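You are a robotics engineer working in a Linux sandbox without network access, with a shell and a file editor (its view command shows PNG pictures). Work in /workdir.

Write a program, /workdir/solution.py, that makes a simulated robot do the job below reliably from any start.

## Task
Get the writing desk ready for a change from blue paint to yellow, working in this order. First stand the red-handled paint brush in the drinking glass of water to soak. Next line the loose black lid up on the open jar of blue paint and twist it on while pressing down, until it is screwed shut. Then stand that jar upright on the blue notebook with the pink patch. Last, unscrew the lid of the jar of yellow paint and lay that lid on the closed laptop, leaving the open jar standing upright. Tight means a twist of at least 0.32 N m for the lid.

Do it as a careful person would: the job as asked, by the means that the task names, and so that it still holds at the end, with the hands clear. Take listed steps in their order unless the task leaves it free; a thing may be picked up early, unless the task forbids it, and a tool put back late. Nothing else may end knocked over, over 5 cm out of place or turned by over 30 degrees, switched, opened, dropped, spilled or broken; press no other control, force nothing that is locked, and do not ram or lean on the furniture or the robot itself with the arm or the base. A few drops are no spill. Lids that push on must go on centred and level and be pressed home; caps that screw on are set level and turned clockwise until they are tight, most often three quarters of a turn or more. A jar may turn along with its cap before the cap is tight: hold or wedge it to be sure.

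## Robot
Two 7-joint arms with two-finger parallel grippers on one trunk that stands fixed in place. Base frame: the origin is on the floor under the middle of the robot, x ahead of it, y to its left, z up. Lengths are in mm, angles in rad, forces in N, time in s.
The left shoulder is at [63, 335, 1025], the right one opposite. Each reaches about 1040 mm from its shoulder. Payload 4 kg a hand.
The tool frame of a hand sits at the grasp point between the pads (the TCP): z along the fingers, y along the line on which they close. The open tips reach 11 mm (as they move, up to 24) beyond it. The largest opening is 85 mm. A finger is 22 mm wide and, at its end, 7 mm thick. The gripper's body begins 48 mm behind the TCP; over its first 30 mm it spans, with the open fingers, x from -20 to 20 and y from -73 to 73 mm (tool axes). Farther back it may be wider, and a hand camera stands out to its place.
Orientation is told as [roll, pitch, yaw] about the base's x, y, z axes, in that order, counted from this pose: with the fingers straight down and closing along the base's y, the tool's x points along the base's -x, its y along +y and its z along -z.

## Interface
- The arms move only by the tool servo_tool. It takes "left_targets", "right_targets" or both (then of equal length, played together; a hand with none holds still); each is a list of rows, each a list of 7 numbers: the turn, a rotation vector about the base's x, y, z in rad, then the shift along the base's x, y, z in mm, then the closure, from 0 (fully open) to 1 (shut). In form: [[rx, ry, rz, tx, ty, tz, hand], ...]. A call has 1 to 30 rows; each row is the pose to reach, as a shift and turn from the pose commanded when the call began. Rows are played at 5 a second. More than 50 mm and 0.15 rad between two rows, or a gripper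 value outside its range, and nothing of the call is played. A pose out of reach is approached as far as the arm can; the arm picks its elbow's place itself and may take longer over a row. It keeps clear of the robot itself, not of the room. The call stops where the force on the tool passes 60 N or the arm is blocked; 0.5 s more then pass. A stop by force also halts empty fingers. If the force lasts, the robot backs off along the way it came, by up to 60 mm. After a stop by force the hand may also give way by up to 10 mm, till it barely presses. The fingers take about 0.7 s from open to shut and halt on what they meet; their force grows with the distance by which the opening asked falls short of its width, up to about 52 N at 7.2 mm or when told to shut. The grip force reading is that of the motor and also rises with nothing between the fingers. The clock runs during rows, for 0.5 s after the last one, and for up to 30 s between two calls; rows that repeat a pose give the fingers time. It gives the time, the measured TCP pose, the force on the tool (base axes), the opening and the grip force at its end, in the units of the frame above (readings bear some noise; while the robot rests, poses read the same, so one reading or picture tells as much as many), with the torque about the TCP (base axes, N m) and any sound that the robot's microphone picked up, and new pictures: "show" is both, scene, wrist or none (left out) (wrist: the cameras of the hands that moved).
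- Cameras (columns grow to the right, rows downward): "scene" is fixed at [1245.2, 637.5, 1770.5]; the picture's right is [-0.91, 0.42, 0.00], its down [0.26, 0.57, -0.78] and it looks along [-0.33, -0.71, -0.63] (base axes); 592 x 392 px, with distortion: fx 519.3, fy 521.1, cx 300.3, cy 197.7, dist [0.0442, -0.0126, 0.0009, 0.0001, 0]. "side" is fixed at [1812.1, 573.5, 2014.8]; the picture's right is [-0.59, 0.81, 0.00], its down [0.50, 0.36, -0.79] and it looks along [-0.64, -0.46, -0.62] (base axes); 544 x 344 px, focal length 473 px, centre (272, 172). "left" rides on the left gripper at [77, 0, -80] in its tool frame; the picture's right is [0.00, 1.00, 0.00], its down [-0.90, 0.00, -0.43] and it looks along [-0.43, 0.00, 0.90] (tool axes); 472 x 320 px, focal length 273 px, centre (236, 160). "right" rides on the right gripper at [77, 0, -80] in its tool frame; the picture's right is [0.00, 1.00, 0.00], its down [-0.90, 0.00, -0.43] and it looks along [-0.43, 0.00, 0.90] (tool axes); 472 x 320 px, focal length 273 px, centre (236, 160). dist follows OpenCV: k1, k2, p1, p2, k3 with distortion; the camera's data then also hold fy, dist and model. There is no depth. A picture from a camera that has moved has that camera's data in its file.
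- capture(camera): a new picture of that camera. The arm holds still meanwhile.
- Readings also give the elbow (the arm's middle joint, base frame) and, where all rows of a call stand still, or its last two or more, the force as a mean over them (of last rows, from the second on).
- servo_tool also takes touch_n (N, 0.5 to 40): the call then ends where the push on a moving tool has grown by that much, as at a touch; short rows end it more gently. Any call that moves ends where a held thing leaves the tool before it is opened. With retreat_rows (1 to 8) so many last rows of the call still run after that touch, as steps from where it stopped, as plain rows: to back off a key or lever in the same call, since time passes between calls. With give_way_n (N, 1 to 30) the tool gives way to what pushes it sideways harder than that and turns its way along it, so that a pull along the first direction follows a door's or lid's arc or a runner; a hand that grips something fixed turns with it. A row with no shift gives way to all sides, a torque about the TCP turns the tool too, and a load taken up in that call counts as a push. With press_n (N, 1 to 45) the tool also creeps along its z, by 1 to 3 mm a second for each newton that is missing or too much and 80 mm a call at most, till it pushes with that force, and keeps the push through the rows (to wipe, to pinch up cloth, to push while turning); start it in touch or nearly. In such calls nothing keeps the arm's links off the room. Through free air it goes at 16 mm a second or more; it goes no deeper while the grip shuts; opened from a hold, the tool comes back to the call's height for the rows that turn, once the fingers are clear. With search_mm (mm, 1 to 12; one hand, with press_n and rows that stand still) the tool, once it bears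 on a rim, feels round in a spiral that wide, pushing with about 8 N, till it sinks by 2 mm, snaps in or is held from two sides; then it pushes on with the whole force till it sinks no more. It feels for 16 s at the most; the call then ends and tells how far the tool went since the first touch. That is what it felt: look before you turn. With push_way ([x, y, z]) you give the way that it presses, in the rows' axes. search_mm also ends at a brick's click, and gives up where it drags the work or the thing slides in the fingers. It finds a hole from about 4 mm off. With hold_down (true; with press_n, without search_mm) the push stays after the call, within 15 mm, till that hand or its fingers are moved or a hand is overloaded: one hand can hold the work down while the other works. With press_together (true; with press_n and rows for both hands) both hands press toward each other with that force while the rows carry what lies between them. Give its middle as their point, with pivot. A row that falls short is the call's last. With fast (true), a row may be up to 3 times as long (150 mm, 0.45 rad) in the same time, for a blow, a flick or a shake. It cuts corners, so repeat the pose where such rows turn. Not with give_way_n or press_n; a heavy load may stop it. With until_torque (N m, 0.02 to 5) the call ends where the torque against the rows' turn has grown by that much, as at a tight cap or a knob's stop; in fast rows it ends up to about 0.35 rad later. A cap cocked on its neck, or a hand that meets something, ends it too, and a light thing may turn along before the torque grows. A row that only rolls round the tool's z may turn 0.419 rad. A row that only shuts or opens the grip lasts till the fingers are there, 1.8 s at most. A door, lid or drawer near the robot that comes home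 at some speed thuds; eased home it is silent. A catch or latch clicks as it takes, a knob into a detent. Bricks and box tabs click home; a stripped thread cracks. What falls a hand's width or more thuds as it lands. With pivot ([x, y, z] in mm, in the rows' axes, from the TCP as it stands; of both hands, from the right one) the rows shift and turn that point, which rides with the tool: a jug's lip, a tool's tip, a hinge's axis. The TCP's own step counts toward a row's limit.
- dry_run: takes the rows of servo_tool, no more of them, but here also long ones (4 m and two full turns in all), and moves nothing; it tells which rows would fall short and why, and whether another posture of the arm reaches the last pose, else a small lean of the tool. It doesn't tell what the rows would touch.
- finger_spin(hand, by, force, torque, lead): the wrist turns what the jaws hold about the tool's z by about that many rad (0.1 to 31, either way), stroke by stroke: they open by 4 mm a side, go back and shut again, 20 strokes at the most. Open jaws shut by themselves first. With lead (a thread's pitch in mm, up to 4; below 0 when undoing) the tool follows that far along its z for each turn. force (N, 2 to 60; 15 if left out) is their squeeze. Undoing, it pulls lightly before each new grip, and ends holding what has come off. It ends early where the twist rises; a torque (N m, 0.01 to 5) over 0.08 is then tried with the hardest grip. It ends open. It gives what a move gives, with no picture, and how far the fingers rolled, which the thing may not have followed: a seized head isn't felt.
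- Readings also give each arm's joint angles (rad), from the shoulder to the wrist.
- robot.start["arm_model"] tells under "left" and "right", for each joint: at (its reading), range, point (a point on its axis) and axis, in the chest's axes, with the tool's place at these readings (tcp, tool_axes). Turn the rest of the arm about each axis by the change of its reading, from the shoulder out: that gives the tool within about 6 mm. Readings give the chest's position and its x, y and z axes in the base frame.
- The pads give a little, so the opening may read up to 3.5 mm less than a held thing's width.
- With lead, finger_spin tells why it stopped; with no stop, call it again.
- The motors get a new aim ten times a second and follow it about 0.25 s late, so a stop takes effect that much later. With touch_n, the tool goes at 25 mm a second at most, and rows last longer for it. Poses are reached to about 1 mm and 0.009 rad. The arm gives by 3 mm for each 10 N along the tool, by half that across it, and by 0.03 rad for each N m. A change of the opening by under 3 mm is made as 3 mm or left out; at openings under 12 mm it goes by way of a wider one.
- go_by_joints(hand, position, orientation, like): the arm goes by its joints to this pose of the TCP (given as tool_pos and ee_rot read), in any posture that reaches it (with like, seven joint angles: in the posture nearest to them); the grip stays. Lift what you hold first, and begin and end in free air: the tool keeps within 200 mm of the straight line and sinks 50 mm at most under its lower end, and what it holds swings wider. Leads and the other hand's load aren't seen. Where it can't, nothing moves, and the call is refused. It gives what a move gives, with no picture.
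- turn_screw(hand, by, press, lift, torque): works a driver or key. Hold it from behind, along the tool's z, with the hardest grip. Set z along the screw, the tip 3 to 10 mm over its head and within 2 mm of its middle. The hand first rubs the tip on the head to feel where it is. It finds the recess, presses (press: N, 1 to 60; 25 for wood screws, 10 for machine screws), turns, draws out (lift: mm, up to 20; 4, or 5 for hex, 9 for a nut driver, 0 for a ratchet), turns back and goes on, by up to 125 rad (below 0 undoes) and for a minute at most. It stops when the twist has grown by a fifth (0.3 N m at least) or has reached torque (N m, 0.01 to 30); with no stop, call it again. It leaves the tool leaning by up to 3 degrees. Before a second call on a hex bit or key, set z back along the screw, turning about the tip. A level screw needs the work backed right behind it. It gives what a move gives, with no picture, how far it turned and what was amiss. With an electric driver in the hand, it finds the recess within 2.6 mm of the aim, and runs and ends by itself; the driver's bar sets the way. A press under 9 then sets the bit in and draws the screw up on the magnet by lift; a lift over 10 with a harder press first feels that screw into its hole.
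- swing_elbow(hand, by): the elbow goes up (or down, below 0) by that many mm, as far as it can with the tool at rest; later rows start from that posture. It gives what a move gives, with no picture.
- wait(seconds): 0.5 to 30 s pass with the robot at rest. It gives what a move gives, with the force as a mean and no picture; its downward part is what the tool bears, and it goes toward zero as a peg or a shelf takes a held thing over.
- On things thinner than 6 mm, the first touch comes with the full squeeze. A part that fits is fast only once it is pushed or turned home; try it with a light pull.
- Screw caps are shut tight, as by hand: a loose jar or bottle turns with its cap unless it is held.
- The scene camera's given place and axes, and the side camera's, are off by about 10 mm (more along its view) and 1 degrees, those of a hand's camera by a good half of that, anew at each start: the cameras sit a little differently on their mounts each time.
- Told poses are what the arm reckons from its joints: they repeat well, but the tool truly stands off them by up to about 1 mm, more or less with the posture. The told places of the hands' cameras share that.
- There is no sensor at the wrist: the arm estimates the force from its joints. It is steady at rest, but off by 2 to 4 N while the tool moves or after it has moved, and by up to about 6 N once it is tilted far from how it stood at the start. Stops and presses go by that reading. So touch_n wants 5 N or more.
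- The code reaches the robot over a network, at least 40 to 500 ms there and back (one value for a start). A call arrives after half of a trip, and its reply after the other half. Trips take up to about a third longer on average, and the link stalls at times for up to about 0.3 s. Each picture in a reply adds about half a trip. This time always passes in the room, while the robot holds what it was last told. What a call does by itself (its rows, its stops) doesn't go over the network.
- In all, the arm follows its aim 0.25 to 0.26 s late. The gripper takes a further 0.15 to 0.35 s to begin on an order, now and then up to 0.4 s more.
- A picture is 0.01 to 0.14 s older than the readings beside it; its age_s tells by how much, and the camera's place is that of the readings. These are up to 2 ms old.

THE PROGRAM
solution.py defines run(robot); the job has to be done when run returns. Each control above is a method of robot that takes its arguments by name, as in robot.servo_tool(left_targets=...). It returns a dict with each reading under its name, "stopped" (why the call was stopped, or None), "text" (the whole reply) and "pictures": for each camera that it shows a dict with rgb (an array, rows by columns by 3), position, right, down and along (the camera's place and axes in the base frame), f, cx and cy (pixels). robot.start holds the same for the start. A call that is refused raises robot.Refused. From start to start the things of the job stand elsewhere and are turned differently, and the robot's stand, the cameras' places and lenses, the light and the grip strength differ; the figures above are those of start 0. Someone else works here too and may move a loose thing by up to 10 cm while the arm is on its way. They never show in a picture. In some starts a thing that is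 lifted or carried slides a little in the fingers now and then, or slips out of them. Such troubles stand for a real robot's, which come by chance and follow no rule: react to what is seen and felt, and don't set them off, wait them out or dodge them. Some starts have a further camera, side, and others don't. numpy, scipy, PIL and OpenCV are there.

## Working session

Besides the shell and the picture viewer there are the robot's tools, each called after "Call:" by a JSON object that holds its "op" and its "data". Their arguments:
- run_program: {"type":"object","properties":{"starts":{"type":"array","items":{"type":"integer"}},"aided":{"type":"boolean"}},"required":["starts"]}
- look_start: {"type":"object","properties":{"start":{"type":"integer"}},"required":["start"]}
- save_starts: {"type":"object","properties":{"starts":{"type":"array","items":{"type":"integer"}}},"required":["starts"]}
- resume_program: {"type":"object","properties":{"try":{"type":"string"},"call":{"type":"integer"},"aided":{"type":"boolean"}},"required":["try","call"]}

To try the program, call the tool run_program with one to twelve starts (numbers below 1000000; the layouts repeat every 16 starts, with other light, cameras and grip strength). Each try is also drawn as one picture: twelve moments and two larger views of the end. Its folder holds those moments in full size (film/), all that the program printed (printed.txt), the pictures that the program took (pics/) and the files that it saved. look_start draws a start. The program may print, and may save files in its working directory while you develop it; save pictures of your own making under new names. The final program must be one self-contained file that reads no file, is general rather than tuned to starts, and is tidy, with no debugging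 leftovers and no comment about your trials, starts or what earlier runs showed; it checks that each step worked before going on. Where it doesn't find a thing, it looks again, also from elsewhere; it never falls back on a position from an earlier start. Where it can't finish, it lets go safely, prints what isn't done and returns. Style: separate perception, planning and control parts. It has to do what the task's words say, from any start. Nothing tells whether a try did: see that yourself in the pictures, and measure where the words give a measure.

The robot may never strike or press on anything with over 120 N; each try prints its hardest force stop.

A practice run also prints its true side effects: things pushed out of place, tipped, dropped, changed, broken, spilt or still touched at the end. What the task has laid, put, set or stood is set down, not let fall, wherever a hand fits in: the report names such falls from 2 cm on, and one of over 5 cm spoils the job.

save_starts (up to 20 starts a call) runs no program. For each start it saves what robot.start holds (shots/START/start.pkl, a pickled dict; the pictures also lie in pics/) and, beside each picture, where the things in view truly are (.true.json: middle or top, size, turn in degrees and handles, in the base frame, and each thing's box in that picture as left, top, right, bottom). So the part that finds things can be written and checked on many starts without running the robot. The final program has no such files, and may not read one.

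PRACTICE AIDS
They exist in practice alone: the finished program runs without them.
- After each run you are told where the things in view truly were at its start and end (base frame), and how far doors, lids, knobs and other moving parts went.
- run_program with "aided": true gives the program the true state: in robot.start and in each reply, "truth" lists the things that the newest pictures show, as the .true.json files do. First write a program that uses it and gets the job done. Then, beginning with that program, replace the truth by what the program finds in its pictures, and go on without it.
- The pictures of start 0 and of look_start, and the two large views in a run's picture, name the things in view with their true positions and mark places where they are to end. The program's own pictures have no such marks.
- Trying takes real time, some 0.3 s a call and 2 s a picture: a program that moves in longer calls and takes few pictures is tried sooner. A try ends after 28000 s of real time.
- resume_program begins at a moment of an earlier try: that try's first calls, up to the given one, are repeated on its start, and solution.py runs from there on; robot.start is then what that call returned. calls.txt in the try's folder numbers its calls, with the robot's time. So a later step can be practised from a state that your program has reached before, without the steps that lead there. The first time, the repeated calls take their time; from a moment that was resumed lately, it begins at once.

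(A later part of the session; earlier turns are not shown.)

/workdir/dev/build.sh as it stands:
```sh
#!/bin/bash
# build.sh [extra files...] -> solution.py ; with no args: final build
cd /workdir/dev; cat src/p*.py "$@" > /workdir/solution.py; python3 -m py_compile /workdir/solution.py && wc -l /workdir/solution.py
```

Call:
{"op": "run_program", "data": {"starts": [4106,4123,4140,4157,4212,4231]}}

```text
start 4106: the program ran to its end; ended at 591 s after 316 calls; force stops 0; side effects: none; picture: runs/047_start4106/film.png
truly, at the start (base frame, mm): paint brush middle [469.0, -532.0, 776.0], turned -135.0 degrees; water glass top [914.0, -375.0, 770.0], turned 160.0 degrees; paint jar middle [740.0, -367.0, 795.0], turned -153.0 degrees; notebook middle [541.0, -541.0, 766.0], turned 138.0 degrees; paint jar middle [786.0, -234.0, 795.0], turned 135.0 degrees; laptop middle [1119.0, -180.0, 766.0], turned -60.0 degrees; desk lamp arm middle [621.0, -737.0, 1034.0], turned to -0.3 degrees (shut -10.0, open 80.0); desk lamp switch middle [598.0, -670.0, 795.0], turned to -0.0 degrees (shut 0.0, open 50.0); desk lamp middle [617.0, -695.0, 789.0], turned 135.0 degrees; lid middle [616.0, -389.0, 768.0], turned 134.0 degrees; desk lamp head middle [683.0, -682.0, 1223.0], turned to 0.0 degrees (shut -50.0, open 10.0); desk tray middle [686.0, -679.0, 783.0], turned 135.0 degrees; charm drawing middle [568.0, -878.0, 1009.0], turned 171.0 degrees; potted snake plant middle [375.0, -847.0, 895.0], turned 135.0 degrees; glasses case middle [755.0, -691.0, 784.0], turned 139.0 degrees; fair pass middle [777.0, -742.0, 1220.0], turned -135.0 degrees
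truly, at the end (base frame, mm): paint brush middle [943.0, -373.0, 878.0], turned -95.0 degrees; water glass top [913.0, -375.0, 770.0], turned 160.0 degrees; paint jar middle [545.0, -526.0, 806.0], turned -117.0 degrees; notebook middle [541.0, -541.0, 766.0], turned 138.0 degrees; paint jar middle [790.0, -230.0, 795.0], turned 143.0 degrees; laptop middle [1119.0, -180.0, 766.0], turned -60.0 degrees; pin box middle [1004.0, -467.0, 1168.0], turned -135.0 degrees; sticker pack middle [1082.0, -389.0, 1178.0], turned -135.0 degrees; drinking glass middle [913.0, -375.0, 823.0], turned 160.0 degrees; woven desk mat middle [934.0, -276.0, 761.0], its own corners [[1313.0, -157.0, 761.0], [1058.0, 103.0, 761.0], [560.0, -386.0, 761.0], [812.0, -645.0, 761.0]], 100% lying open; bead box middle [1075.0, -396.0, 1294.0], turned -135.0 degrees; lid middle [1032.0, -126.0, 784.0], turned 65.0 degrees; greeting note middle [1089.0, -466.0, 960.0], turned -135.0 degrees; postcard pack middle [993.0, -477.0, 1297.0], turned -135.0 degrees; binder clip jaw middle [875.0, -590.0, 1139.0], turned to -0.0 degrees (shut 0.0, open 30.0); brush pen middle [926.0, -578.0, 995.0], turned -135.0 degrees
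truly, parts that move: desk lamp arm turns from -10 (shut) to 80 (open) degrees: -0.3 at the start, -0.3 to -0.3 on the way, -0.3 at the end; desk lamp switch turns from 0 (shut) to 50 (open) degrees: -0 at the start, -0 to -0 on the way, -0 at the end; desk lamp head turns from -50 (shut) to 10 (open) degrees: 0 at the start, 0 to 0.1 on the way, 0.1 at the end; binder clip jaw turns from 0 (shut) to 30 (open) degrees: -0 at the start, -0 to -0 on the way, -0 at the end; binder clip jaw turns from 0 (shut) to 30 (open) degrees: -0 at the start, -0 to -0 on the way, -0 at the end; binder clip jaw turns from 0 (shut) to 30 (open) degrees: -0 at the start, -0 to -0 on the way, -0 at the end; binder clip jaw turns from 0 (shut) to 30 (open) degrees: -0 at the start, -0 to -0 on the way, -0 at the end; binder clip jaw turns from 0 (shut) to 30 (open) degrees: -0 at the start, -0 to -0 on the way, -0 at the end
All steps are done.

start 4123: the program ran to its end; ended at 609 s after 301 calls; force stops 0; side effects: none; picture: runs/047_start4123/film.png
truly, at the start (base frame, mm): paint brush middle [469.0, -532.0, 776.0], turned -135.0 degrees; water glass top [733.0, -358.0, 770.0], turned 47.0 degrees; paint jar middle [809.0, -474.0, 795.0], turned -35.0 degrees; notebook middle [541.0, -541.0, 766.0], turned 138.0 degrees; paint jar middle [785.0, -234.0, 795.0], turned 135.0 degrees; laptop middle [1012.0, -129.0, 766.0], turned 150.0 degrees; desk lamp arm middle [621.0, -737.0, 1034.0], turned to -0.3 degrees (shut -10.0, open 80.0); desk lamp switch middle [598.0, -670.0, 795.0], turned to -0.0 degrees (shut 0.0, open 50.0); desk lamp head middle [683.0, -682.0, 1223.0], turned to 0.0 degrees (shut -50.0, open 10.0); desk lamp middle [617.0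, -695.0, 789.0], turned 135.0 degrees; lid middle [616.0, -389.0, 769.0], turned 134.0 degrees; charm drawing middle [568.0, -878.0, 1009.0], turned 171.0 degrees; desk tray middle [686.0, -679.0, 783.0], turned 135.0 degrees; charm drawing middle [567.0, -878.0, 1145.0], turned 171.0 degrees; potted snake plant middle [375.0, -847.0, 895.0], turned 135.0 degrees; fair pass middle [777.0, -742.0, 1220.0], turned -135.0 degrees
truly, at the end (base frame, mm): paint brush middle [749.0, -382.0, 878.0], turned -113.0 degrees; water glass top [733.0, -358.0, 770.0], turned 47.0 degrees; paint jar middle [547.0, -533.0, 806.0], turned -29.0 degrees; notebook middle [541.0, -541.0, 766.0], turned 138.0 degrees; paint jar middle [787.0, -241.0, 795.0], turned 130.0 degrees; laptop middle [1012.0, -129.0, 766.0], turned 150.0 degrees; pin box middle [1004.0, -467.0, 1168.0], turned -135.0 degrees; sticker pack middle [1082.0, -389.0, 1178.0], turned -135.0 degrees; drinking glass middle [733.0, -358.0, 823.0], turned 47.0 degrees; lid middle [899.0, -121.0, 785.0], turned 116.0 degrees; woven desk mat middle [934.0, -276.0, 761.0], its own corners [[1313.0, -157.0, 761.0], [1058.0, 103.0, 761.0], [558.0, -386.0, 761.0], [812.0, -645.0, 761.0]], 100% lying open; bead box middle [1075.0, -396.0, 1294.0], turned -135.0 degrees; postcard pack middle [993.0, -477.0, 1297.0], turned -135.0 degrees; greeting note middle [1089.0, -466.0, 960.0], turned -135.0 degrees; laptop lid middle [1013.0, -128.0, 775.0], turned to -0.0 degrees (shut 0.0, open 105.0); binder clip jaw middle [875.0, -590.0, 1139.0], turned to -0.0 degrees (shut 0.0, open 30.0)
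truly, parts that move: desk lamp arm turns from -10 (shut) to 80 (open) degrees: -0.3 at the start, -0.3 to -0.3 on the way, -0.3 at the end; desk lamp switch turns from 0 (shut) to 50 (open) degrees: -0 at the start, -0 to -0 on the way, -0 at the end; desk lamp head turns from -50 (shut) to 10 (open) degrees: 0 at the start, 0 to 0 on the way, 0 at the end; binder clip jaw turns from 0 (shut) to 30 (open) degrees: -0 at the start, -0 to -0 on the way, -0 at the end; binder clip jaw turns from 0 (shut) to 30 (open) degrees: -0 at the start, -0 to -0 on the way, -0 at the end; laptop lid turns from 0 (shut) to 105 (open) degrees: -0 at the start, -0 to -0 on the way, -0 at the end; binder clip jaw turns from 0 (shut) to 30 (open) degrees: -0 at the start, -0 to -0 on the way, -0 at the end; writing desk drawer slides from 0 (shut) to 270 (open) mm: 0 at the start, 0 to 0 on the way, 0 at the end
All steps are done.

start 4140: the program ran to its end; ended at 494 s after 287 calls; force stops 0; side effects: none; picture: runs/047_start4140/film.png
truly, at the start (base frame, mm): paint brush middle [469.0, -532.0, 776.0], turned -135.0 degrees; water glass top [795.0, -489.0, 770.0], turned 68.0 degrees; paint jar middle [712.0, -301.0, 795.0], turned -48.0 degrees; notebook middle [541.0, -541.0, 766.0], turned 138.0 degrees; paint jar middle [785.0, -234.0, 795.0], turned 135.0 degrees; laptop middle [1077.0, -141.0, 766.0], turned 47.0 degrees; desk lamp arm middle [621.0, -737.0, 1034.0], turned to -0.3 degrees (shut -10.0, open 80.0); desk lamp head middle [683.0, -682.0, 1223.0], turned to 0.0 degrees (shut -50.0, open 10.0); knitted scarf middle [349.0, 177.0, 699.0], its own corners [[333.0, 95.0, 504.0], [515.0, 234.0, 557.0], [347.0, 238.0, 382.0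], [291.0, 152.0, 388.0]], 12% lying open; potted snake plant middle [375.0, -847.0, 895.0], turned 135.0 degrees; desk lamp switch middle [598.0, -670.0, 795.0], turned to -0.0 degrees (shut 0.0, open 50.0); charm drawing middle [567.0, -878.0, 1145.0], turned 171.0 degrees; lid middle [616.0, -389.0, 769.0], turned 134.0 degrees; charm drawing middle [568.0, -878.0, 1009.0], turned 171.0 degrees; stone middle [305.0, -813.0, 807.0], turned 171.0 degrees
truly, at the end (base frame, mm): paint brush middle [809.0, -515.0, 878.0], turned -162.0 degrees; water glass top [795.0, -489.0, 770.0], turned 68.0 degrees; paint jar middle [544.0, -532.0, 806.0], turned -19.0 degrees; notebook middle [541.0, -541.0, 766.0], turned 138.0 degrees; paint jar middle [788.0, -250.0, 795.0], turned 145.0 degrees; laptop middle [1077.0, -141.0, 766.0], turned 47.0 degrees; pin box middle [1004.0, -467.0, 1168.0], turned -135.0 degrees; sticker pack middle [1082.0, -389.0, 1178.0], turned -135.0 degrees; woven desk mat middle [934.0, -277.0, 761.0], its own corners [[1313.0, -157.0, 761.0], [1053.0, 97.0, 761.0], [562.0, -384.0, 761.0], [812.0, -645.0, 761.0]], 100% lying open; lid middle [1013.0, -186.0, 784.0], turned 57.0 degrees; bead box middle [1075.0, -396.0, 1294.0], turned -135.0 degrees; postcard pack middle [993.0, -477.0, 1297.0], turned -135.0 degrees; greeting note middle [1089.0, -466.0, 960.0], turned -135.0 degrees; binder clip jaw middle [875.0, -590.0, 1139.0], turned to -0.0 degrees (shut 0.0, open 30.0); brush pen middle [926.0, -578.0, 995.0], turned -135.0 degrees; drinking glass middle [796.0, -489.0, 823.0], turned 68.0 degrees
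truly, parts that move: desk lamp arm turns from -10 (shut) to 80 (open) degrees: -0.3 at the start, -0.3 to -0.3 on the way, -0.3 at the end; desk lamp head turns from -50 (shut) to 10 (open) degrees: 0 at the start, 0 to 0.1 on the way, 0.1 at the end; desk lamp switch turns from 0 (shut) to 50 (open) degrees: -0 at the start, -0 to -0 on the way, -0 at the end; binder clip jaw turns from 0 (shut) to 30 (open) degrees: -0 at the start, -0 to -0 on the way, -0 at the end; binder clip jaw turns from 0 (shut) to 30 (open) degrees: -0 at the start, -0 to -0 on the way, -0 at the end; binder clip jaw turns from 0 (shut) to 30 (open) degrees: -0 at the start, -0 to -0 on the way, -0 at the end; binder clip jaw turns from 0 (shut) to 30 (open) degrees: -0 at the start, -0 to -0 on the way, -0 at the end; binder clip jaw turns from 0 (shut) to 30 (open) degrees: -0 at the start, -0 to -0 on the way, -0 at the end
All steps are done.

start 4157: the program ran to its end; ended at 500 s after 287 calls; force stops 0; side effects: none; picture: runs/047_start4157/film.png
truly, at the start (base frame, mm): paint brush middle [504.0, -497.0, 776.0], turned -135.0 degrees; water glass top [832.0, -457.0, 770.0], turned 35.0 degrees; paint jar middle [868.0, -256.0, 795.0], turned -49.0 degrees; notebook middle [576.0, -506.0, 766.0], turned 138.0 degrees; paint jar middle [821.0, -198.0, 795.0], turned 135.0 degrees; laptop middle [1040.0, -141.0, 766.0], turned 136.0 degrees; desk lamp arm middle [657.0, -702.0, 1034.0], turned to -0.3 degrees (shut -10.0, open 80.0); desk lamp head middle [719.0, -646.0, 1223.0], turned to 0.0 degrees (shut -50.0, open 10.0); charm drawing middle [602.0, -843.0, 1145.0], turned 171.0 degrees; potted snake plant middle [410.0, -812.0, 895.0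], turned 135.0 degrees; desk lamp switch middle [633.0, -634.0, 795.0], turned to -0.0 degrees (shut 0.0, open 50.0); charm drawing middle [603.0, -843.0, 1009.0], turned 171.0 degrees; charm drawing middle [601.0, -843.0, 1284.0], turned 171.0 degrees; stone middle [340.0, -778.0, 807.0], turned 171.0 degrees; lid middle [651.0, -354.0, 769.0], turned 135.0 degrees; lid middle [821.0, -199.0, 826.0], turned 135.0 degrees
truly, at the end (base frame, mm): paint brush middle [842.0, -485.0, 878.0], turned -168.0 degrees; water glass top [832.0, -457.0, 770.0], turned 35.0 degrees; paint jar middle [591.0, -493.0, 806.0], turned -6.0 degrees; notebook middle [576.0, -506.0, 766.0], turned 138.0 degrees; paint jar middle [822.0, -201.0, 795.0], turned 133.0 degrees; laptop middle [1040.0, -141.0, 766.0], turned 136.0 degrees; pin box middle [1039.0, -431.0, 1168.0], turned -135.0 degrees; lid middle [931.0, -110.0, 785.0], turned 75.0 degrees; sticker pack middle [1117.0, -354.0, 1178.0], turned -135.0 degrees; woven desk mat middle [969.0, -241.0, 761.0], its own corners [[1349.0, -122.0, 761.0], [1094.0, 138.0, 761.0], [593.0, -351.0, 761.0], [848.0, -610.0, 761.0]], 100% lying open; laptop lid middle [1042.0, -139.0, 775.0], turned to -0.0 degrees (shut 0.0, open 105.0); bead box middle [1110.0, -361.0, 1294.0], turned -135.0 degrees; postcard pack middle [1029.0, -442.0, 1297.0], turned -135.0 degrees; greeting note middle [1124.0, -431.0, 960.0], turned -135.0 degrees; binder clip jaw middle [910.0, -555.0, 1139.0], turned to -0.0 degrees (shut 0.0, open 30.0); binder clip middle [913.0, -558.0, 1135.0], turned 135.0 degrees
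truly, parts that move: desk lamp arm turns from -10 (shut) to 80 (open) degrees: -0.3 at the start, -0.3 to -0.3 on the way, -0.3 at the end; desk lamp head turns from -50 (shut) to 10 (open) degrees: 0 at the start, 0 to 0.1 on the way, 0.1 at the end; desk lamp switch turns from 0 (shut) to 50 (open) degrees: -0 at the start, -0 to -0 on the way, -0 at the end; binder clip jaw turns from 0 (shut) to 30 (open) degrees: -0 at the start, -0 to -0 on the way, -0 at the end; binder clip jaw turns from 0 (shut) to 30 (open) degrees: -0 at the start, -0 to -0 on the way, -0 at the end; binder clip jaw turns from 0 (shut) to 30 (open) degrees: -0 at the start, -0 to -0 on the way, -0 at the end; laptop lid turns from 0 (shut) to 105 (open) degrees: -0 at the start, -0 to -0 on the way, -0 at the end; writing desk drawer slides from 0 (shut) to 270 (open) mm: 0 at the start, 0 to 0 on the way, 0 at the end
All steps are done.

start 4212: the program ran to its end; ended at 753 s after 379 calls; force stops 0; side effects: none; picture: runs/047_start4212/film.png
truly, at the start (base frame, mm): paint brush middle [504.0, -497.0, 776.0], turned -135.0 degrees; water glass top [776.0, -408.0, 770.0], turned -126.0 degrees; paint jar middle [897.0, -424.0, 795.0], turned 128.0 degrees; notebook middle [576.0, -506.0, 766.0], turned 138.0 degrees; paint jar middle [821.0, -198.0, 795.0], turned 135.0 degrees; laptop middle [1078.0, -109.0, 766.0], turned -19.0 degrees; desk lamp arm middle [657.0, -702.0, 1034.0], turned to -0.3 degrees (shut -10.0, open 80.0); desk lamp head middle [719.0, -646.0, 1223.0], turned to 0.0 degrees (shut -50.0, open 10.0); potted snake plant middle [410.0, -812.0, 895.0], turned 135.0 degrees; charm drawing middle [602.0, -843.0, 1145.0],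 turned 171.0 degrees; charm drawing middle [603.0, -843.0, 1009.0], turned 171.0 degrees; desk lamp switch middle [633.0, -634.0, 795.0], turned to -0.0 degrees (shut 0.0, open 50.0); stone middle [340.0, -778.0, 807.0], turned 171.0 degrees; desk lamp middle [653.0, -660.0, 789.0], turned 135.0 degrees; charm drawing middle [601.0, -843.0, 1284.0], turned 171.0 degrees; lid middle [821.0, -199.0, 826.0], turned 135.0 degrees
truly, at the end (base frame, mm): paint brush middle [759.0, -428.0, 878.0], turned -126.0 degrees; water glass top [736.0, -408.0, 770.0], turned -125.0 degrees; paint jar middle [591.0, -495.0, 806.0], turned 160.0 degrees; notebook middle [576.0, -506.0, 766.0], turned 138.0 degrees; paint jar middle [823.0, -208.0, 795.0], turned 125.0 degrees; laptop middle [1077.0, -110.0, 766.0], turned -19.0 degrees; pin box middle [1039.0, -431.0, 1168.0], turned -135.0 degrees; sticker pack middle [1117.0, -354.0, 1178.0], turned -135.0 degrees; lid middle [1020.0, -119.0, 785.0], turned 50.0 degrees; woven desk mat middle [969.0, -242.0, 761.0], its own corners [[1348.0, -121.0, 761.0], [1092.0, 134.0, 761.0], [595.0, -348.0, 761.0], [848.0, -610.0, 761.0]], 100% lying open; bead box middle [1110.0, -361.0, 1294.0], turned -135.0 degrees; postcard pack middle [1029.0, -442.0, 1297.0], turned -135.0 degrees; greeting note middle [1124.0, -431.0, 960.0], turned -135.0 degrees; binder clip jaw middle [910.0, -555.0, 1139.0], turned to -0.0 degrees (shut 0.0, open 30.0); drinking glass middle [737.0, -408.0, 824.0], turned -125.0 degrees; brush pen middle [962.0, -543.0, 995.0], turned -135.0 degrees
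truly, parts that move: desk lamp arm turns from -10 (shut) to 80 (open) degrees: -0.3 at the start, -0.3 to -0.3 on the way, -0.3 at the end; desk lamp head turns from -50 (shut) to 10 (open) degrees: 0 at the start, 0 to 0.4 on the way, 0.4 at the end; desk lamp switch turns from 0 (shut) to 50 (open) degrees: -0 at the start, -0 to -0 on the way, -0 at the end; binder clip jaw turns from 0 (shut) to 30 (open) degrees: -0 at the start, -0 to -0 on the way, -0 at the end; binder clip jaw turns from 0 (shut) to 30 (open) degrees: -0 at the start, -0 to -0 on the way, -0 at the end; binder clip jaw turns from 0 (shut) to 30 (open) degrees: -0 at the start, -0 to -0 on the way, -0 at the end; binder clip jaw turns from 0 (shut) to 30 (open) degrees: -0 at the start, -0 to -0 on the way, -0 at the end; binder clip jaw turns from 0 (shut) to 30 (open) degrees: -0 at the start, -0 to -0 on the way, -0 at the end
All steps are done.

start 4231: the program ran to its end; ended at 931 s after 442 calls; force stops 0; side effects: none; picture: runs/047_start4231/film.png
truly, at the start (base frame, mm): paint brush middle [469.0, -532.0, 776.0], turned -135.0 degrees; water glass top [717.0, -436.0, 770.0], turned -21.0 degrees; paint jar middle [653.0, -311.0, 795.0], turned -152.0 degrees; notebook middle [541.0, -541.0, 766.0], turned 138.0 degrees; paint jar middle [785.0, -234.0, 795.0], turned 135.0 degrees; laptop middle [996.0, -317.0, 766.0], turned 53.0 degrees; desk lamp arm middle [621.0, -737.0, 1034.0], turned to -0.3 degrees (shut -10.0, open 80.0); desk lamp switch middle [598.0, -670.0, 795.0], turned to -0.0 degrees (shut 0.0, open 50.0); potted snake plant middle [375.0, -847.0, 895.0], turned 135.0 degrees; charm drawing middle [568.0, -878.0, 1009.0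], turned 171.0 degrees; desk lamp middle [617.0, -695.0, 789.0], turned 135.0 degrees; stone middle [305.0, -813.0, 807.0], turned 171.0 degrees; desk lamp head middle [683.0, -682.0, 1223.0], turned to 0.0 degrees (shut -50.0, open 10.0); charm drawing middle [567.0, -878.0, 1145.0], turned 171.0 degrees; desk tray middle [686.0, -679.0, 783.0], turned 135.0 degrees; lid middle [615.0, -389.0, 769.0], turned 135.0 degrees
truly, at the end (base frame, mm): paint brush middle [737.0, -458.0, 878.0], turned 154.0 degrees; water glass top [717.0, -436.0, 770.0], turned -21.0 degrees; paint jar middle [548.0, -529.0, 806.0], turned -136.0 degrees; notebook middle [541.0, -541.0, 766.0], turned 138.0 degrees; paint jar middle [789.0, -234.0, 795.0], turned 134.0 degrees; laptop middle [996.0, -317.0, 766.0], turned 53.0 degrees; pin box middle [1004.0, -467.0, 1168.0], turned -135.0 degrees; sticker pack middle [1082.0, -389.0, 1178.0], turned -135.0 degrees; lid middle [897.0, -363.0, 784.0], turned 76.0 degrees; woven desk mat middle [934.0, -276.0, 761.0], its own corners [[1313.0, -157.0, 761.0], [1058.0, 103.0, 761.0], [558.0, -386.0, 761.0], [812.0, -645.0, 761.0]], 100% lying open; laptop lid middle [998.0, -319.0, 775.0], turned to -0.0 degrees (shut 0.0, open 105.0); drinking glass middle [717.0, -435.0, 823.0], turned -21.0 degrees; bead box middle [1075.0, -396.0, 1294.0], turned -135.0 degrees; greeting note middle [1089.0, -466.0, 960.0], turned -135.0 degrees; postcard pack middle [993.0, -477.0, 1297.0], turned -135.0 degrees; binder clip jaw middle [875.0, -590.0, 1139.0], turned to -0.0 degrees (shut 0.0, open 30.0)
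truly, parts that move: desk lamp arm turns from -10 (shut) to 80 (open) degrees: -0.3 at the start, -0.3 to -0.3 on the way, -0.3 at the end; desk lamp switch turns from 0 (shut) to 50 (open) degrees: -0 at the start, -0 to -0 on the way, -0 at the end; desk lamp head turns from -50 (shut) to 10 (open) degrees: 0 at the start, 0 to 0.8 on the way, 0.8 at the end; binder clip jaw turns from 0 (shut) to 30 (open) degrees: -0 at the start, -0 to -0 on the way, -0 at the end; binder clip jaw turns from 0 (shut) to 30 (open) degrees: -0 at the start, -0 to -0 on the way, -0 at the end; binder clip jaw turns from 0 (shut) to 30 (open) degrees: -0 at the start, -0 to -0 on the way, -0 at the end; laptop lid turns from 0 (shut) to 105 (open) degrees: -0 at the start, -0 to -0 on the way, -0 at the end; binder clip jaw turns from 0 (shut) to 30 (open) degrees: -0 at the start, -0 to -0 on the way, -0 at the end
While trying to stand the brush in the glass: the right hand grips 0 mm instead of 7.
While trying to stand the brush in the glass: the right hand grips 0 mm instead of 7.
While trying to screw the lid onto the blue jar: the lid does not catch on the jar's thread.
All steps are done.
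```

```bash
cd /workdir; ls runs/047_start4231 runs/047_start4231/film; ls runs/047_start4231/pics | wc -l
```

```text
runs/047_start4231:
calls.txt
film
film.png
pics
printed.txt
solution.py

runs/047_start4231/film:
00_0s.png
01_32s.png
02_86s.png
03_119s.png
04_157s.png
05_209s.png
06_298s.png
07_376s.png
08_479s.png
09_592s.png
10_819s.png
11_931s.png
158
```

View /workdir/runs/047_start4231/film.png

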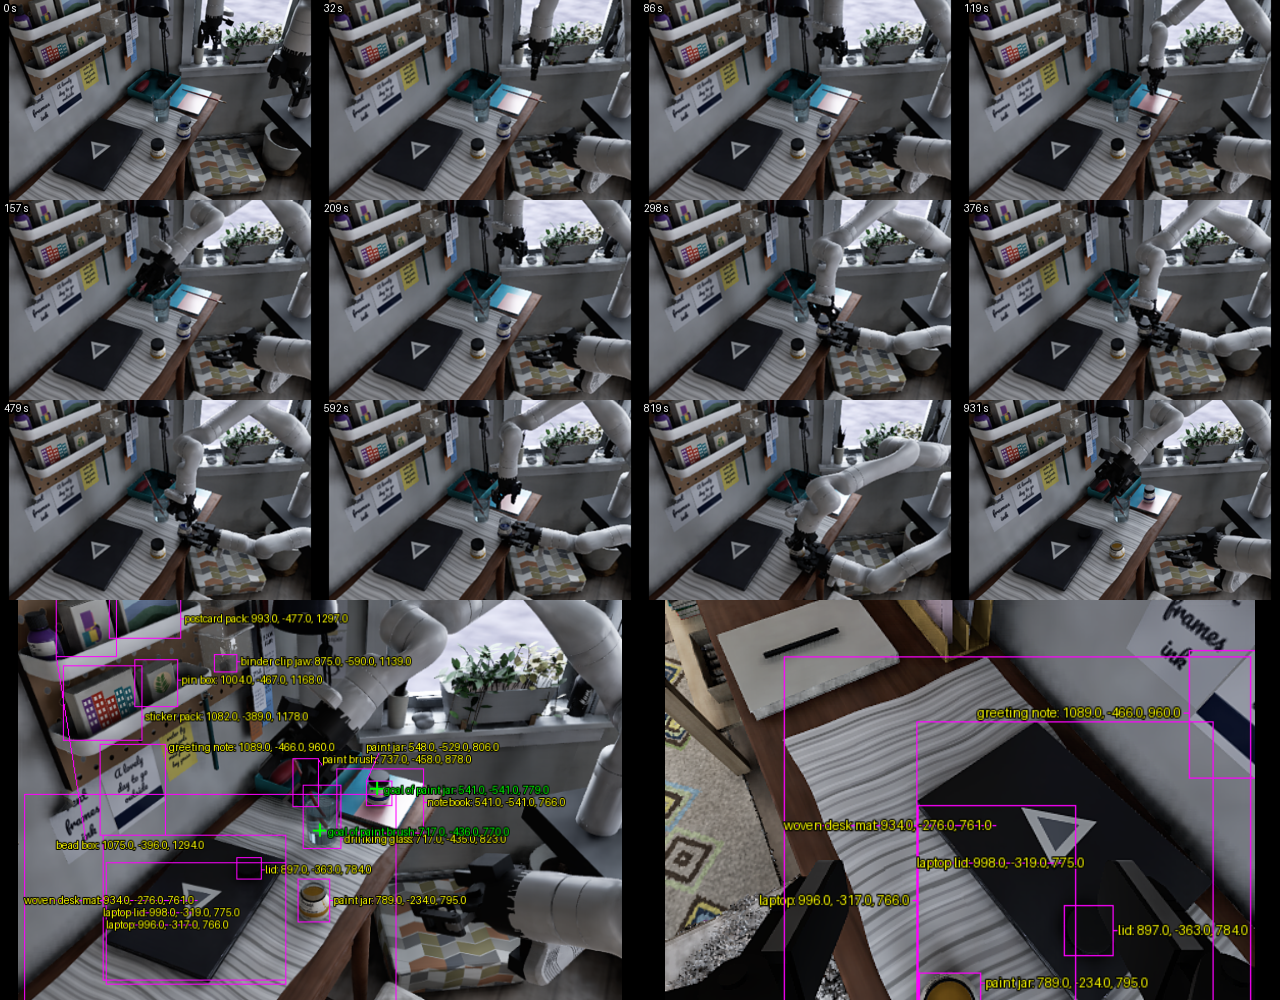

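```bash
cd /workdir/runs/047_start4231; ls pics | grep png | tr '\n' ' '; echo; awk '{printf "%s:%s:%s ", $1,$2,substr($4,1,3)}' calls.txt | cut -c1-4200; cat /workdir/dev/sh.py
```

```text
000_left.png 000_right.png 000_scene.png 000_side.png 002_right.png 010_left.png 012_left.png 015_left.png 017_left.png 021_left.png 023_right.png 026_right.png 028_right.png 031_right.png 033_right.png 035_right.png 039_right.png 048_left.png 051_right.png 053_right.png 056_right.png 059_right.png 061_right.png 063_right.png 067_right.png 077_left.png 080_right.png 082_right.png 084_right.png 087_right.png 089_right.png 091_right.png 095_right.png 103_left.png 107_left.png 112_left.png 115_right.png 117_right.png 119_right.png 121_right.png 124_right.png 126_right.png 132_right.png 135_right.png 138_right.png 280_left.png 282_right.png 285_right.png 287_right.png 289_right.png 291_right.png 293_right.png 298_right.png 301_right.png 305_right.png 360_left.png 362_right.png 364_right.png 366_right.png 368_right.png 370_right.png 372_right.png 376_right.png 402_left.png 404_right.png 406_right.png 408_right.png 410_right.png 412_right.png 414_right.png 419_right.png 422_right.png 478_left.png 480_right.png 482_right.png 484_right.png 486_right.png 488_right.png 490_right.png 
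1:2.2:ser 2:2.4:cap 3:6.0:ser 4:8.8:ser 5:20.9:go_ 6:21.7:ser 7:23.4:ser 8:23.6:cap 9:25.1:ser 10:25.3:cap 11:27.1:ser 12:27.2:cap 13:28.6:ser 14:28.8:cap 15:31.6:ser 16:32.5:ser 17:32.6:cap 18:35.2:ser 19:35.4:cap 20:40.3:ser 21:40.4:cap 22:42.2:ser 23:42.6:cap 24:45.6:ser 25:45.8:cap 26:47.3:ser 27:47.5:cap 28:49.7:ser 29:49.9:cap 30:63.6:ser 31:68.1:ser 32:68.3:cap 33:72.9:ser 34:74.8:ser 35:76.9:ser 36:79.2:ser 37:81.1:ser 38:83.7:ser 39:83.8:cap 40:86.4:ser 41:86.6:cap 42:91.3:ser 43:91.4:cap 44:93.4:ser 45:93.5:cap 46:96.7:ser 47:96.9:cap 48:98.4:ser 49:98.6:cap 50:100.0:ser 51:100.2:cap 52:110.5:ser 53:114.8:ser 54:115.0:cap 55:119.5:ser 56:121.2:ser 57:123.1:ser 58:125.3:ser 59:126.2:ser 60:128.1:ser 61:130.4:ser 62:130.6:cap 63:133.3:ser 64:133.5:cap 65:138.1:ser 66:138.3:cap 67:140.1:ser 68:140.3:cap 69:143.3:ser 70:143.5:cap 71:145.0:ser 72:145.2:cap 73:146.6:ser 74:146.8:cap 75:156.5:ser 76:161.0:ser 77:161.2:cap 78:165.7:ser 79:167.6:ser 80:168.7:ser 81:176.7:ser 82:181.0:ser 83:181.2:cap 84:185.3:ser 85:196.5:ser 86:196.7:cap 87:198.5:ser 88:200.8:ser 89:202.7:ser 90:206.0:ser 91:206.3:cap 92:208.8:ser 93:209.0:cap 94:213.7:ser 95:213.9:cap 96:215.7:ser 97:215.8:cap 98:218.9:ser 99:219.1:cap 100:221.2:ser 101:221.4:cap 102:222.8:ser 103:222.9:cap 104:227.2:ser 105:232.5:ser 106:235.0:ser 107:237.5:ser 108:237.7:cap 109:240.4:ser 110:242.6:ser 111:242.8:cap 112:244.0:ser 113:246.5:ser 114:246.7:cap 115:251.3:ser 116:253.5:ser 117:254.6:ser 118:261.8:ser 119:266.4:ser 120:267.3:ser 121:270.0:ser 122:270.9:ser 123:271.8:ser 124:272.6:ser 125:273.5:ser 126:274.4:ser 127:275.4:ser 128:276.3:ser 129:277.2:ser 130:278.1:ser 131:279.0:ser 132:279.9:ser 133:280.7:ser 134:281.8:ser 135:282.6:ser 136:283.8:ser 137:287.3:ser 138:289.4:ser 139:293.4:ser 140:295.3:ser 141:298.0:ser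 142:298.9:ser 143:299.8:ser 144:300.7:ser 145:301.6:ser 146:302.5:ser 147:303.4:ser 148:304.2:ser 149:305.1:ser 150:306.0:ser 151:306.9:ser 152:307.7:ser 153:308.6:ser 154:309.5:ser 155:310.4:ser 156:311.3:ser 157:312.1:ser 158:313.0:ser 159:314.1:ser 160:331.4:ser 161:332.8:ser 162:334.9:ser 163:339.0:ser 164:340.1:ser 165:342.9:ser 166:343.8:ser 167:344.7:ser 168:345.6:ser 169:346.5:ser 170:347.4:ser 171:348.3:ser 172:349.2:ser 173:350.1:ser 174:351.0:ser 175:351.9:ser 176:352.8:ser 177:353.6:ser 178:354.6:ser 179:355.4:ser 180:356.4:ser 181:357.3:ser 182:358.4:ser 183:375.7:ser 184:377.4:ser 185:379.6:ser 186:383.6:ser 187:384.7:ser 188:387.4:ser 189:388.2:ser 190:389.1:ser 191:390.2:ser 192:407.1:ser 193:413.6:ser 194:415.6:ser 195:419.9:ser 196:424.2:ser 197:427.5:ser 198:428.4:ser 199:429.2:ser 200:430.3:ser 201:439.0:ser 202:440.5:ser 203:442.6:ser 204:446.7:ser 205:447.8:ser 206:448.7:ser 207:451.6:ser 208:452.4:ser 209:453.3:ser 210:454.4:ser 211:470.4:ser 212:472.6:ser 213:474.7:ser 214:478.8:ser 215:480.1:ser 216:482.8:ser 217:483.8:ser 218:484.6:ser 219:485.7:ser 220:503.6:ser 221:505.2:ser 222:507.4:ser 223:511.4:ser 224:518.5:ser 225:523.6:ser 226:527.9:ser 227:528.7:ser 228:529.6:ser 229:530.5:ser 230:531.5:ser 231:532.4:ser 232:533.5:ser 233:535.0:ser 234:537.3:ser 235:539.0:ser 236:541.3:ser 237:542.8:ser 238:544.6:ser 239:548.9:ser 240:552.6:go_ 241:553.5:ser 242:553.7:cap 243:556.2:ser 244:556.5:cap 245:561.2:ser 246:561.4:cap 247:563.3:ser 248:563.5:cap 249:566.5:ser 250:566.7:cap 251:568.2:ser 252:568.4:cap 253:570.0:ser 254:570.2:cap 255:573.7:ser 256:579.2:ser 257:580.7:ser 258:583.2:ser 259:583.4:cap 260:586.1:ser 261:588.2:ser 262:588.4:cap 263:589.6:ser 264:592.3:ser 265:592.5:cap 266:596.9:ser 267:599.1:ser 268:600.0:ser 269:606.9:ser 270:611.7:ser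 271:612.6:ser 272:615.6:ser 273:616.5:ser 274:617.4:ser 275:618.5:ser 276:627.7:ser 277:633.8:ser 278:635.9:ser 279:638.4:ser 280:639.9:ser 281:640.7:ser 282:645.8:ser 283:648.7:ser 284:655.2:ser 285:656.5:ser 286:657.5:ser 287:661.8:ser 288:664.0:ser 289:666.5:ser 290:668.0:ser 291:668.9:ser 292:670.8:ser 293:672.8:ser 294:673.7:ser 295:674.6:ser 296:675.4:ser 297:676.3:ser 298:677.2:ser 299:678.1:ser 300:678.9:ser 301:679.8:ser 302:680.8:ser 303:681.8:ser 304:682.6:ser 305:683.5:ser 306:684.4:ser 307:685.3:ser 308:686.7:ser 309:689.0:ser 310:690.5:ser 311:692.8:ser 312:694
import sys,glob,cv2
from common import *
# usage: sh.py out cols scale files...
out,cols,scale=sys.argv[1],int(sys.argv[2]),float(sys.argv[3])
ims=[]
for f in sys.argv[4:]:
    im=cv2.imread(f)[...,::-1].copy()
    cv2.putText(im,os.path.basename(f)[:-4],(3,12),0,0.4,(255,255,0),1)
    ims.append(im)
sheet(ims,cols,'/workdir/view/'+out+'.png',scale)
```

```bash
cd /workdir/dev; P=../runs/047_start4231/pics; python3 sh.py b4231 3 1 $P/039_right.png $P/067_right.png $P/095_right.png $P/132_right.png $P/135_right.png $P/138_right.png $P/298_right.png $P/301_right.png $P/305_right.png; cat $P/039_right.json | head -c 700
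```

```text
{"position": [562.1, -626.5, 966.7], "right": [-0.7085, -0.7057, -0.0028], "down": [-0.6397, 0.6404, 0.4251], "along": [-0.2983, 0.3029, -0.9051], "f": 273.0, "cx": 236.0, "cy": 160.0, "age_s": 0.112}
```

View /workdir/view/b4231.png

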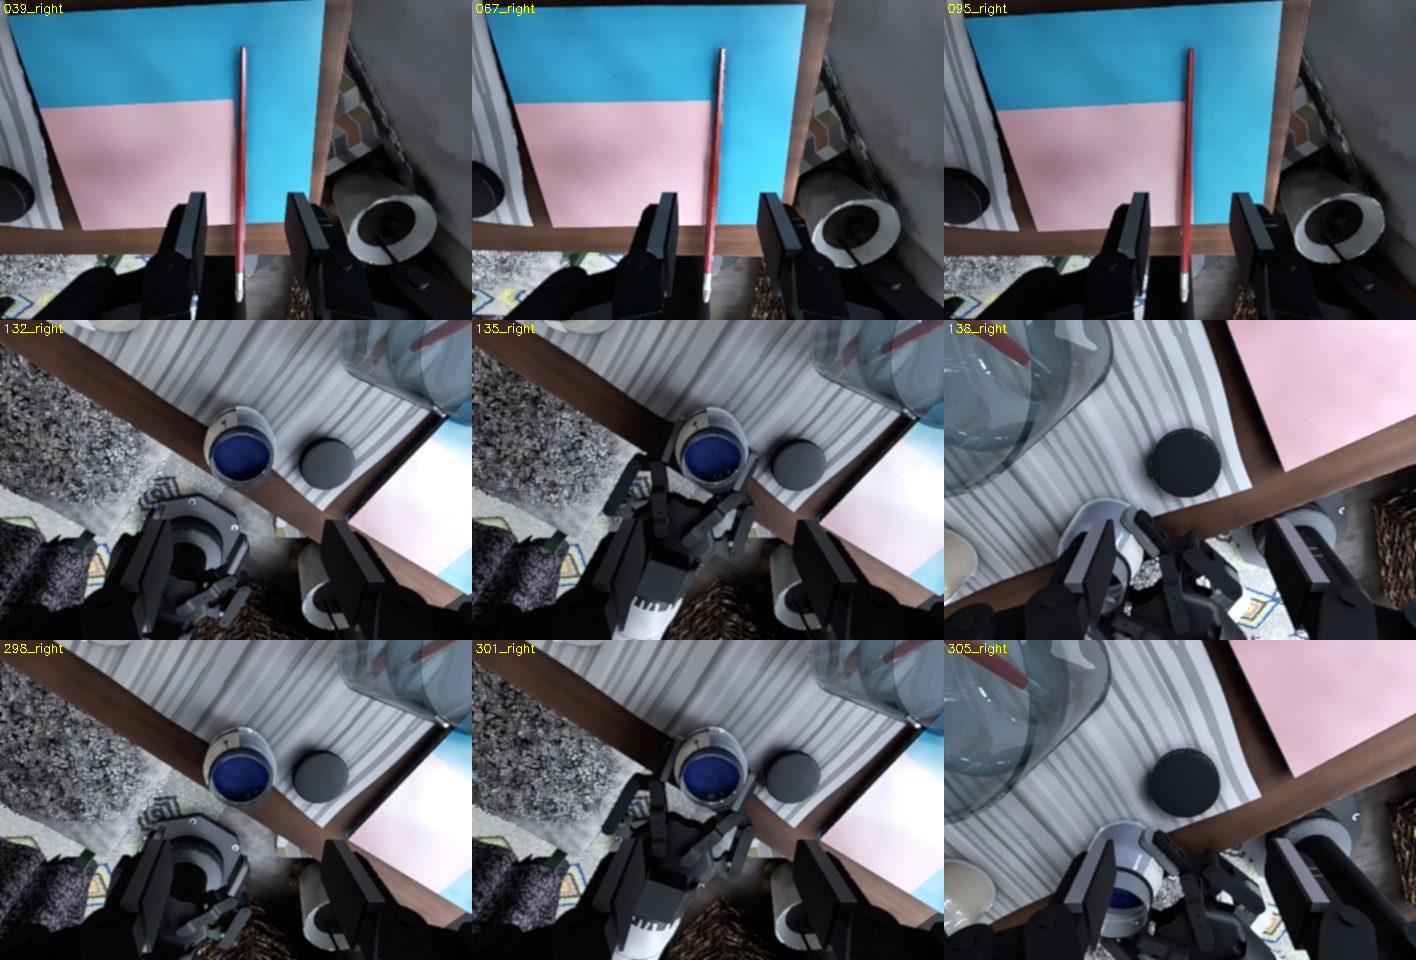

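```bash
cd /workdir/dev; ./build.sh trace.py
```

```text
1874 /workdir/solution.py
```

Call:
{"op": "run_program", "data": {"starts": [4231], "aided": true}}

```text
start 4231: the program ran to its end; ended at 474 s after 243 calls; force stops 0; side effects: none; picture: runs/048_start4231/film.png
truly, at the start (base frame, mm): paint brush middle [469.0, -532.0, 776.0], turned -135.0 degrees; water glass top [717.0, -436.0, 770.0], turned -21.0 degrees; paint jar middle [653.0, -311.0, 795.0], turned -152.0 degrees; notebook middle [541.0, -541.0, 766.0], turned 138.0 degrees; paint jar middle [785.0, -234.0, 795.0], turned 135.0 degrees; laptop middle [996.0, -317.0, 766.0], turned 53.0 degrees; desk lamp arm middle [621.0, -737.0, 1034.0], turned to -0.3 degrees (shut -10.0, open 80.0); desk lamp switch middle [598.0, -670.0, 795.0], turned to -0.0 degrees (shut 0.0, open 50.0); potted snake plant middle [375.0, -847.0, 895.0], turned 135.0 degrees; charm drawing middle [568.0, -878.0, 1009.0], turned 171.0 degrees; desk lamp middle [617.0, -695.0, 789.0], turned 135.0 degrees; stone middle [305.0, -813.0, 807.0], turned 171.0 degrees; desk lamp head middle [683.0, -682.0, 1223.0], turned to 0.0 degrees (shut -50.0, open 10.0); charm drawing middle [567.0, -878.0, 1145.0], turned 171.0 degrees; desk tray middle [686.0, -679.0, 783.0], turned 135.0 degrees; lid middle [615.0, -389.0, 769.0], turned 135.0 degrees
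truly, at the end (base frame, mm): paint brush middle [737.0, -457.0, 878.0], turned -142.0 degrees; water glass top [717.0, -436.0, 770.0], turned -21.0 degrees; paint jar middle [555.0, -529.0, 806.0], turned -102.0 degrees; notebook middle [541.0, -541.0, 766.0], turned 138.0 degrees; paint jar middle [787.0, -234.0, 795.0], turned 135.0 degrees; laptop middle [996.0, -317.0, 766.0], turned 53.0 degrees; pin box middle [1004.0, -467.0, 1168.0], turned -135.0 degrees; sticker pack middle [1082.0, -389.0, 1178.0], turned -135.0 degrees; lid middle [893.0, -364.0, 784.0], turned 79.0 degrees; woven desk mat middle [934.0, -276.0, 761.0], its own corners [[1313.0, -157.0, 761.0], [1058.0, 103.0, 761.0], [562.0, -386.0, 761.0], [812.0, -645.0, 761.0]], 100% lying open; laptop lid middle [998.0, -319.0, 775.0], turned to -0.0 degrees (shut 0.0, open 105.0); bead box middle [1075.0, -396.0, 1294.0], turned -135.0 degrees; drinking glass middle [717.0, -435.0, 823.0], turned -21.0 degrees; postcard pack middle [993.0, -477.0, 1297.0], turned -135.0 degrees; greeting note middle [1089.0, -466.0, 960.0], turned -135.0 degrees; binder clip jaw middle [875.0, -590.0, 1139.0], turned to -0.0 degrees (shut 0.0, open 30.0)
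truly, parts that move: desk lamp arm turns from -10 (shut) to 80 (open) degrees: -0.3 at the start, -0.3 to -0.3 on the way, -0.3 at the end; desk lamp switch turns from 0 (shut) to 50 (open) degrees: -0 at the start, -0 to -0 on the way, -0 at the end; desk lamp head turns from -50 (shut) to 10 (open) degrees: 0 at the start, 0 to 0.2 on the way, 0.2 at the end; binder clip jaw turns from 0 (shut) to 30 (open) degrees: -0 at the start, -0 to -0 on the way, -0 at the end; binder clip jaw turns from 0 (shut) to 30 (open) degrees: -0 at the start, -0 to -0 on the way, -0 at the end; binder clip jaw turns from 0 (shut) to 30 (open) degrees: -0 at the start, -0 to -0 on the way, -0 at the end; laptop lid turns from 0 (shut) to 105 (open) degrees: -0 at the start, -0 to -0 on the way, -0 at the end; binder clip jaw turns from 0 (shut) to 30 (open) degrees: -0 at the start, -0 to -0 on the way, -0 at the end
All steps are done.
```

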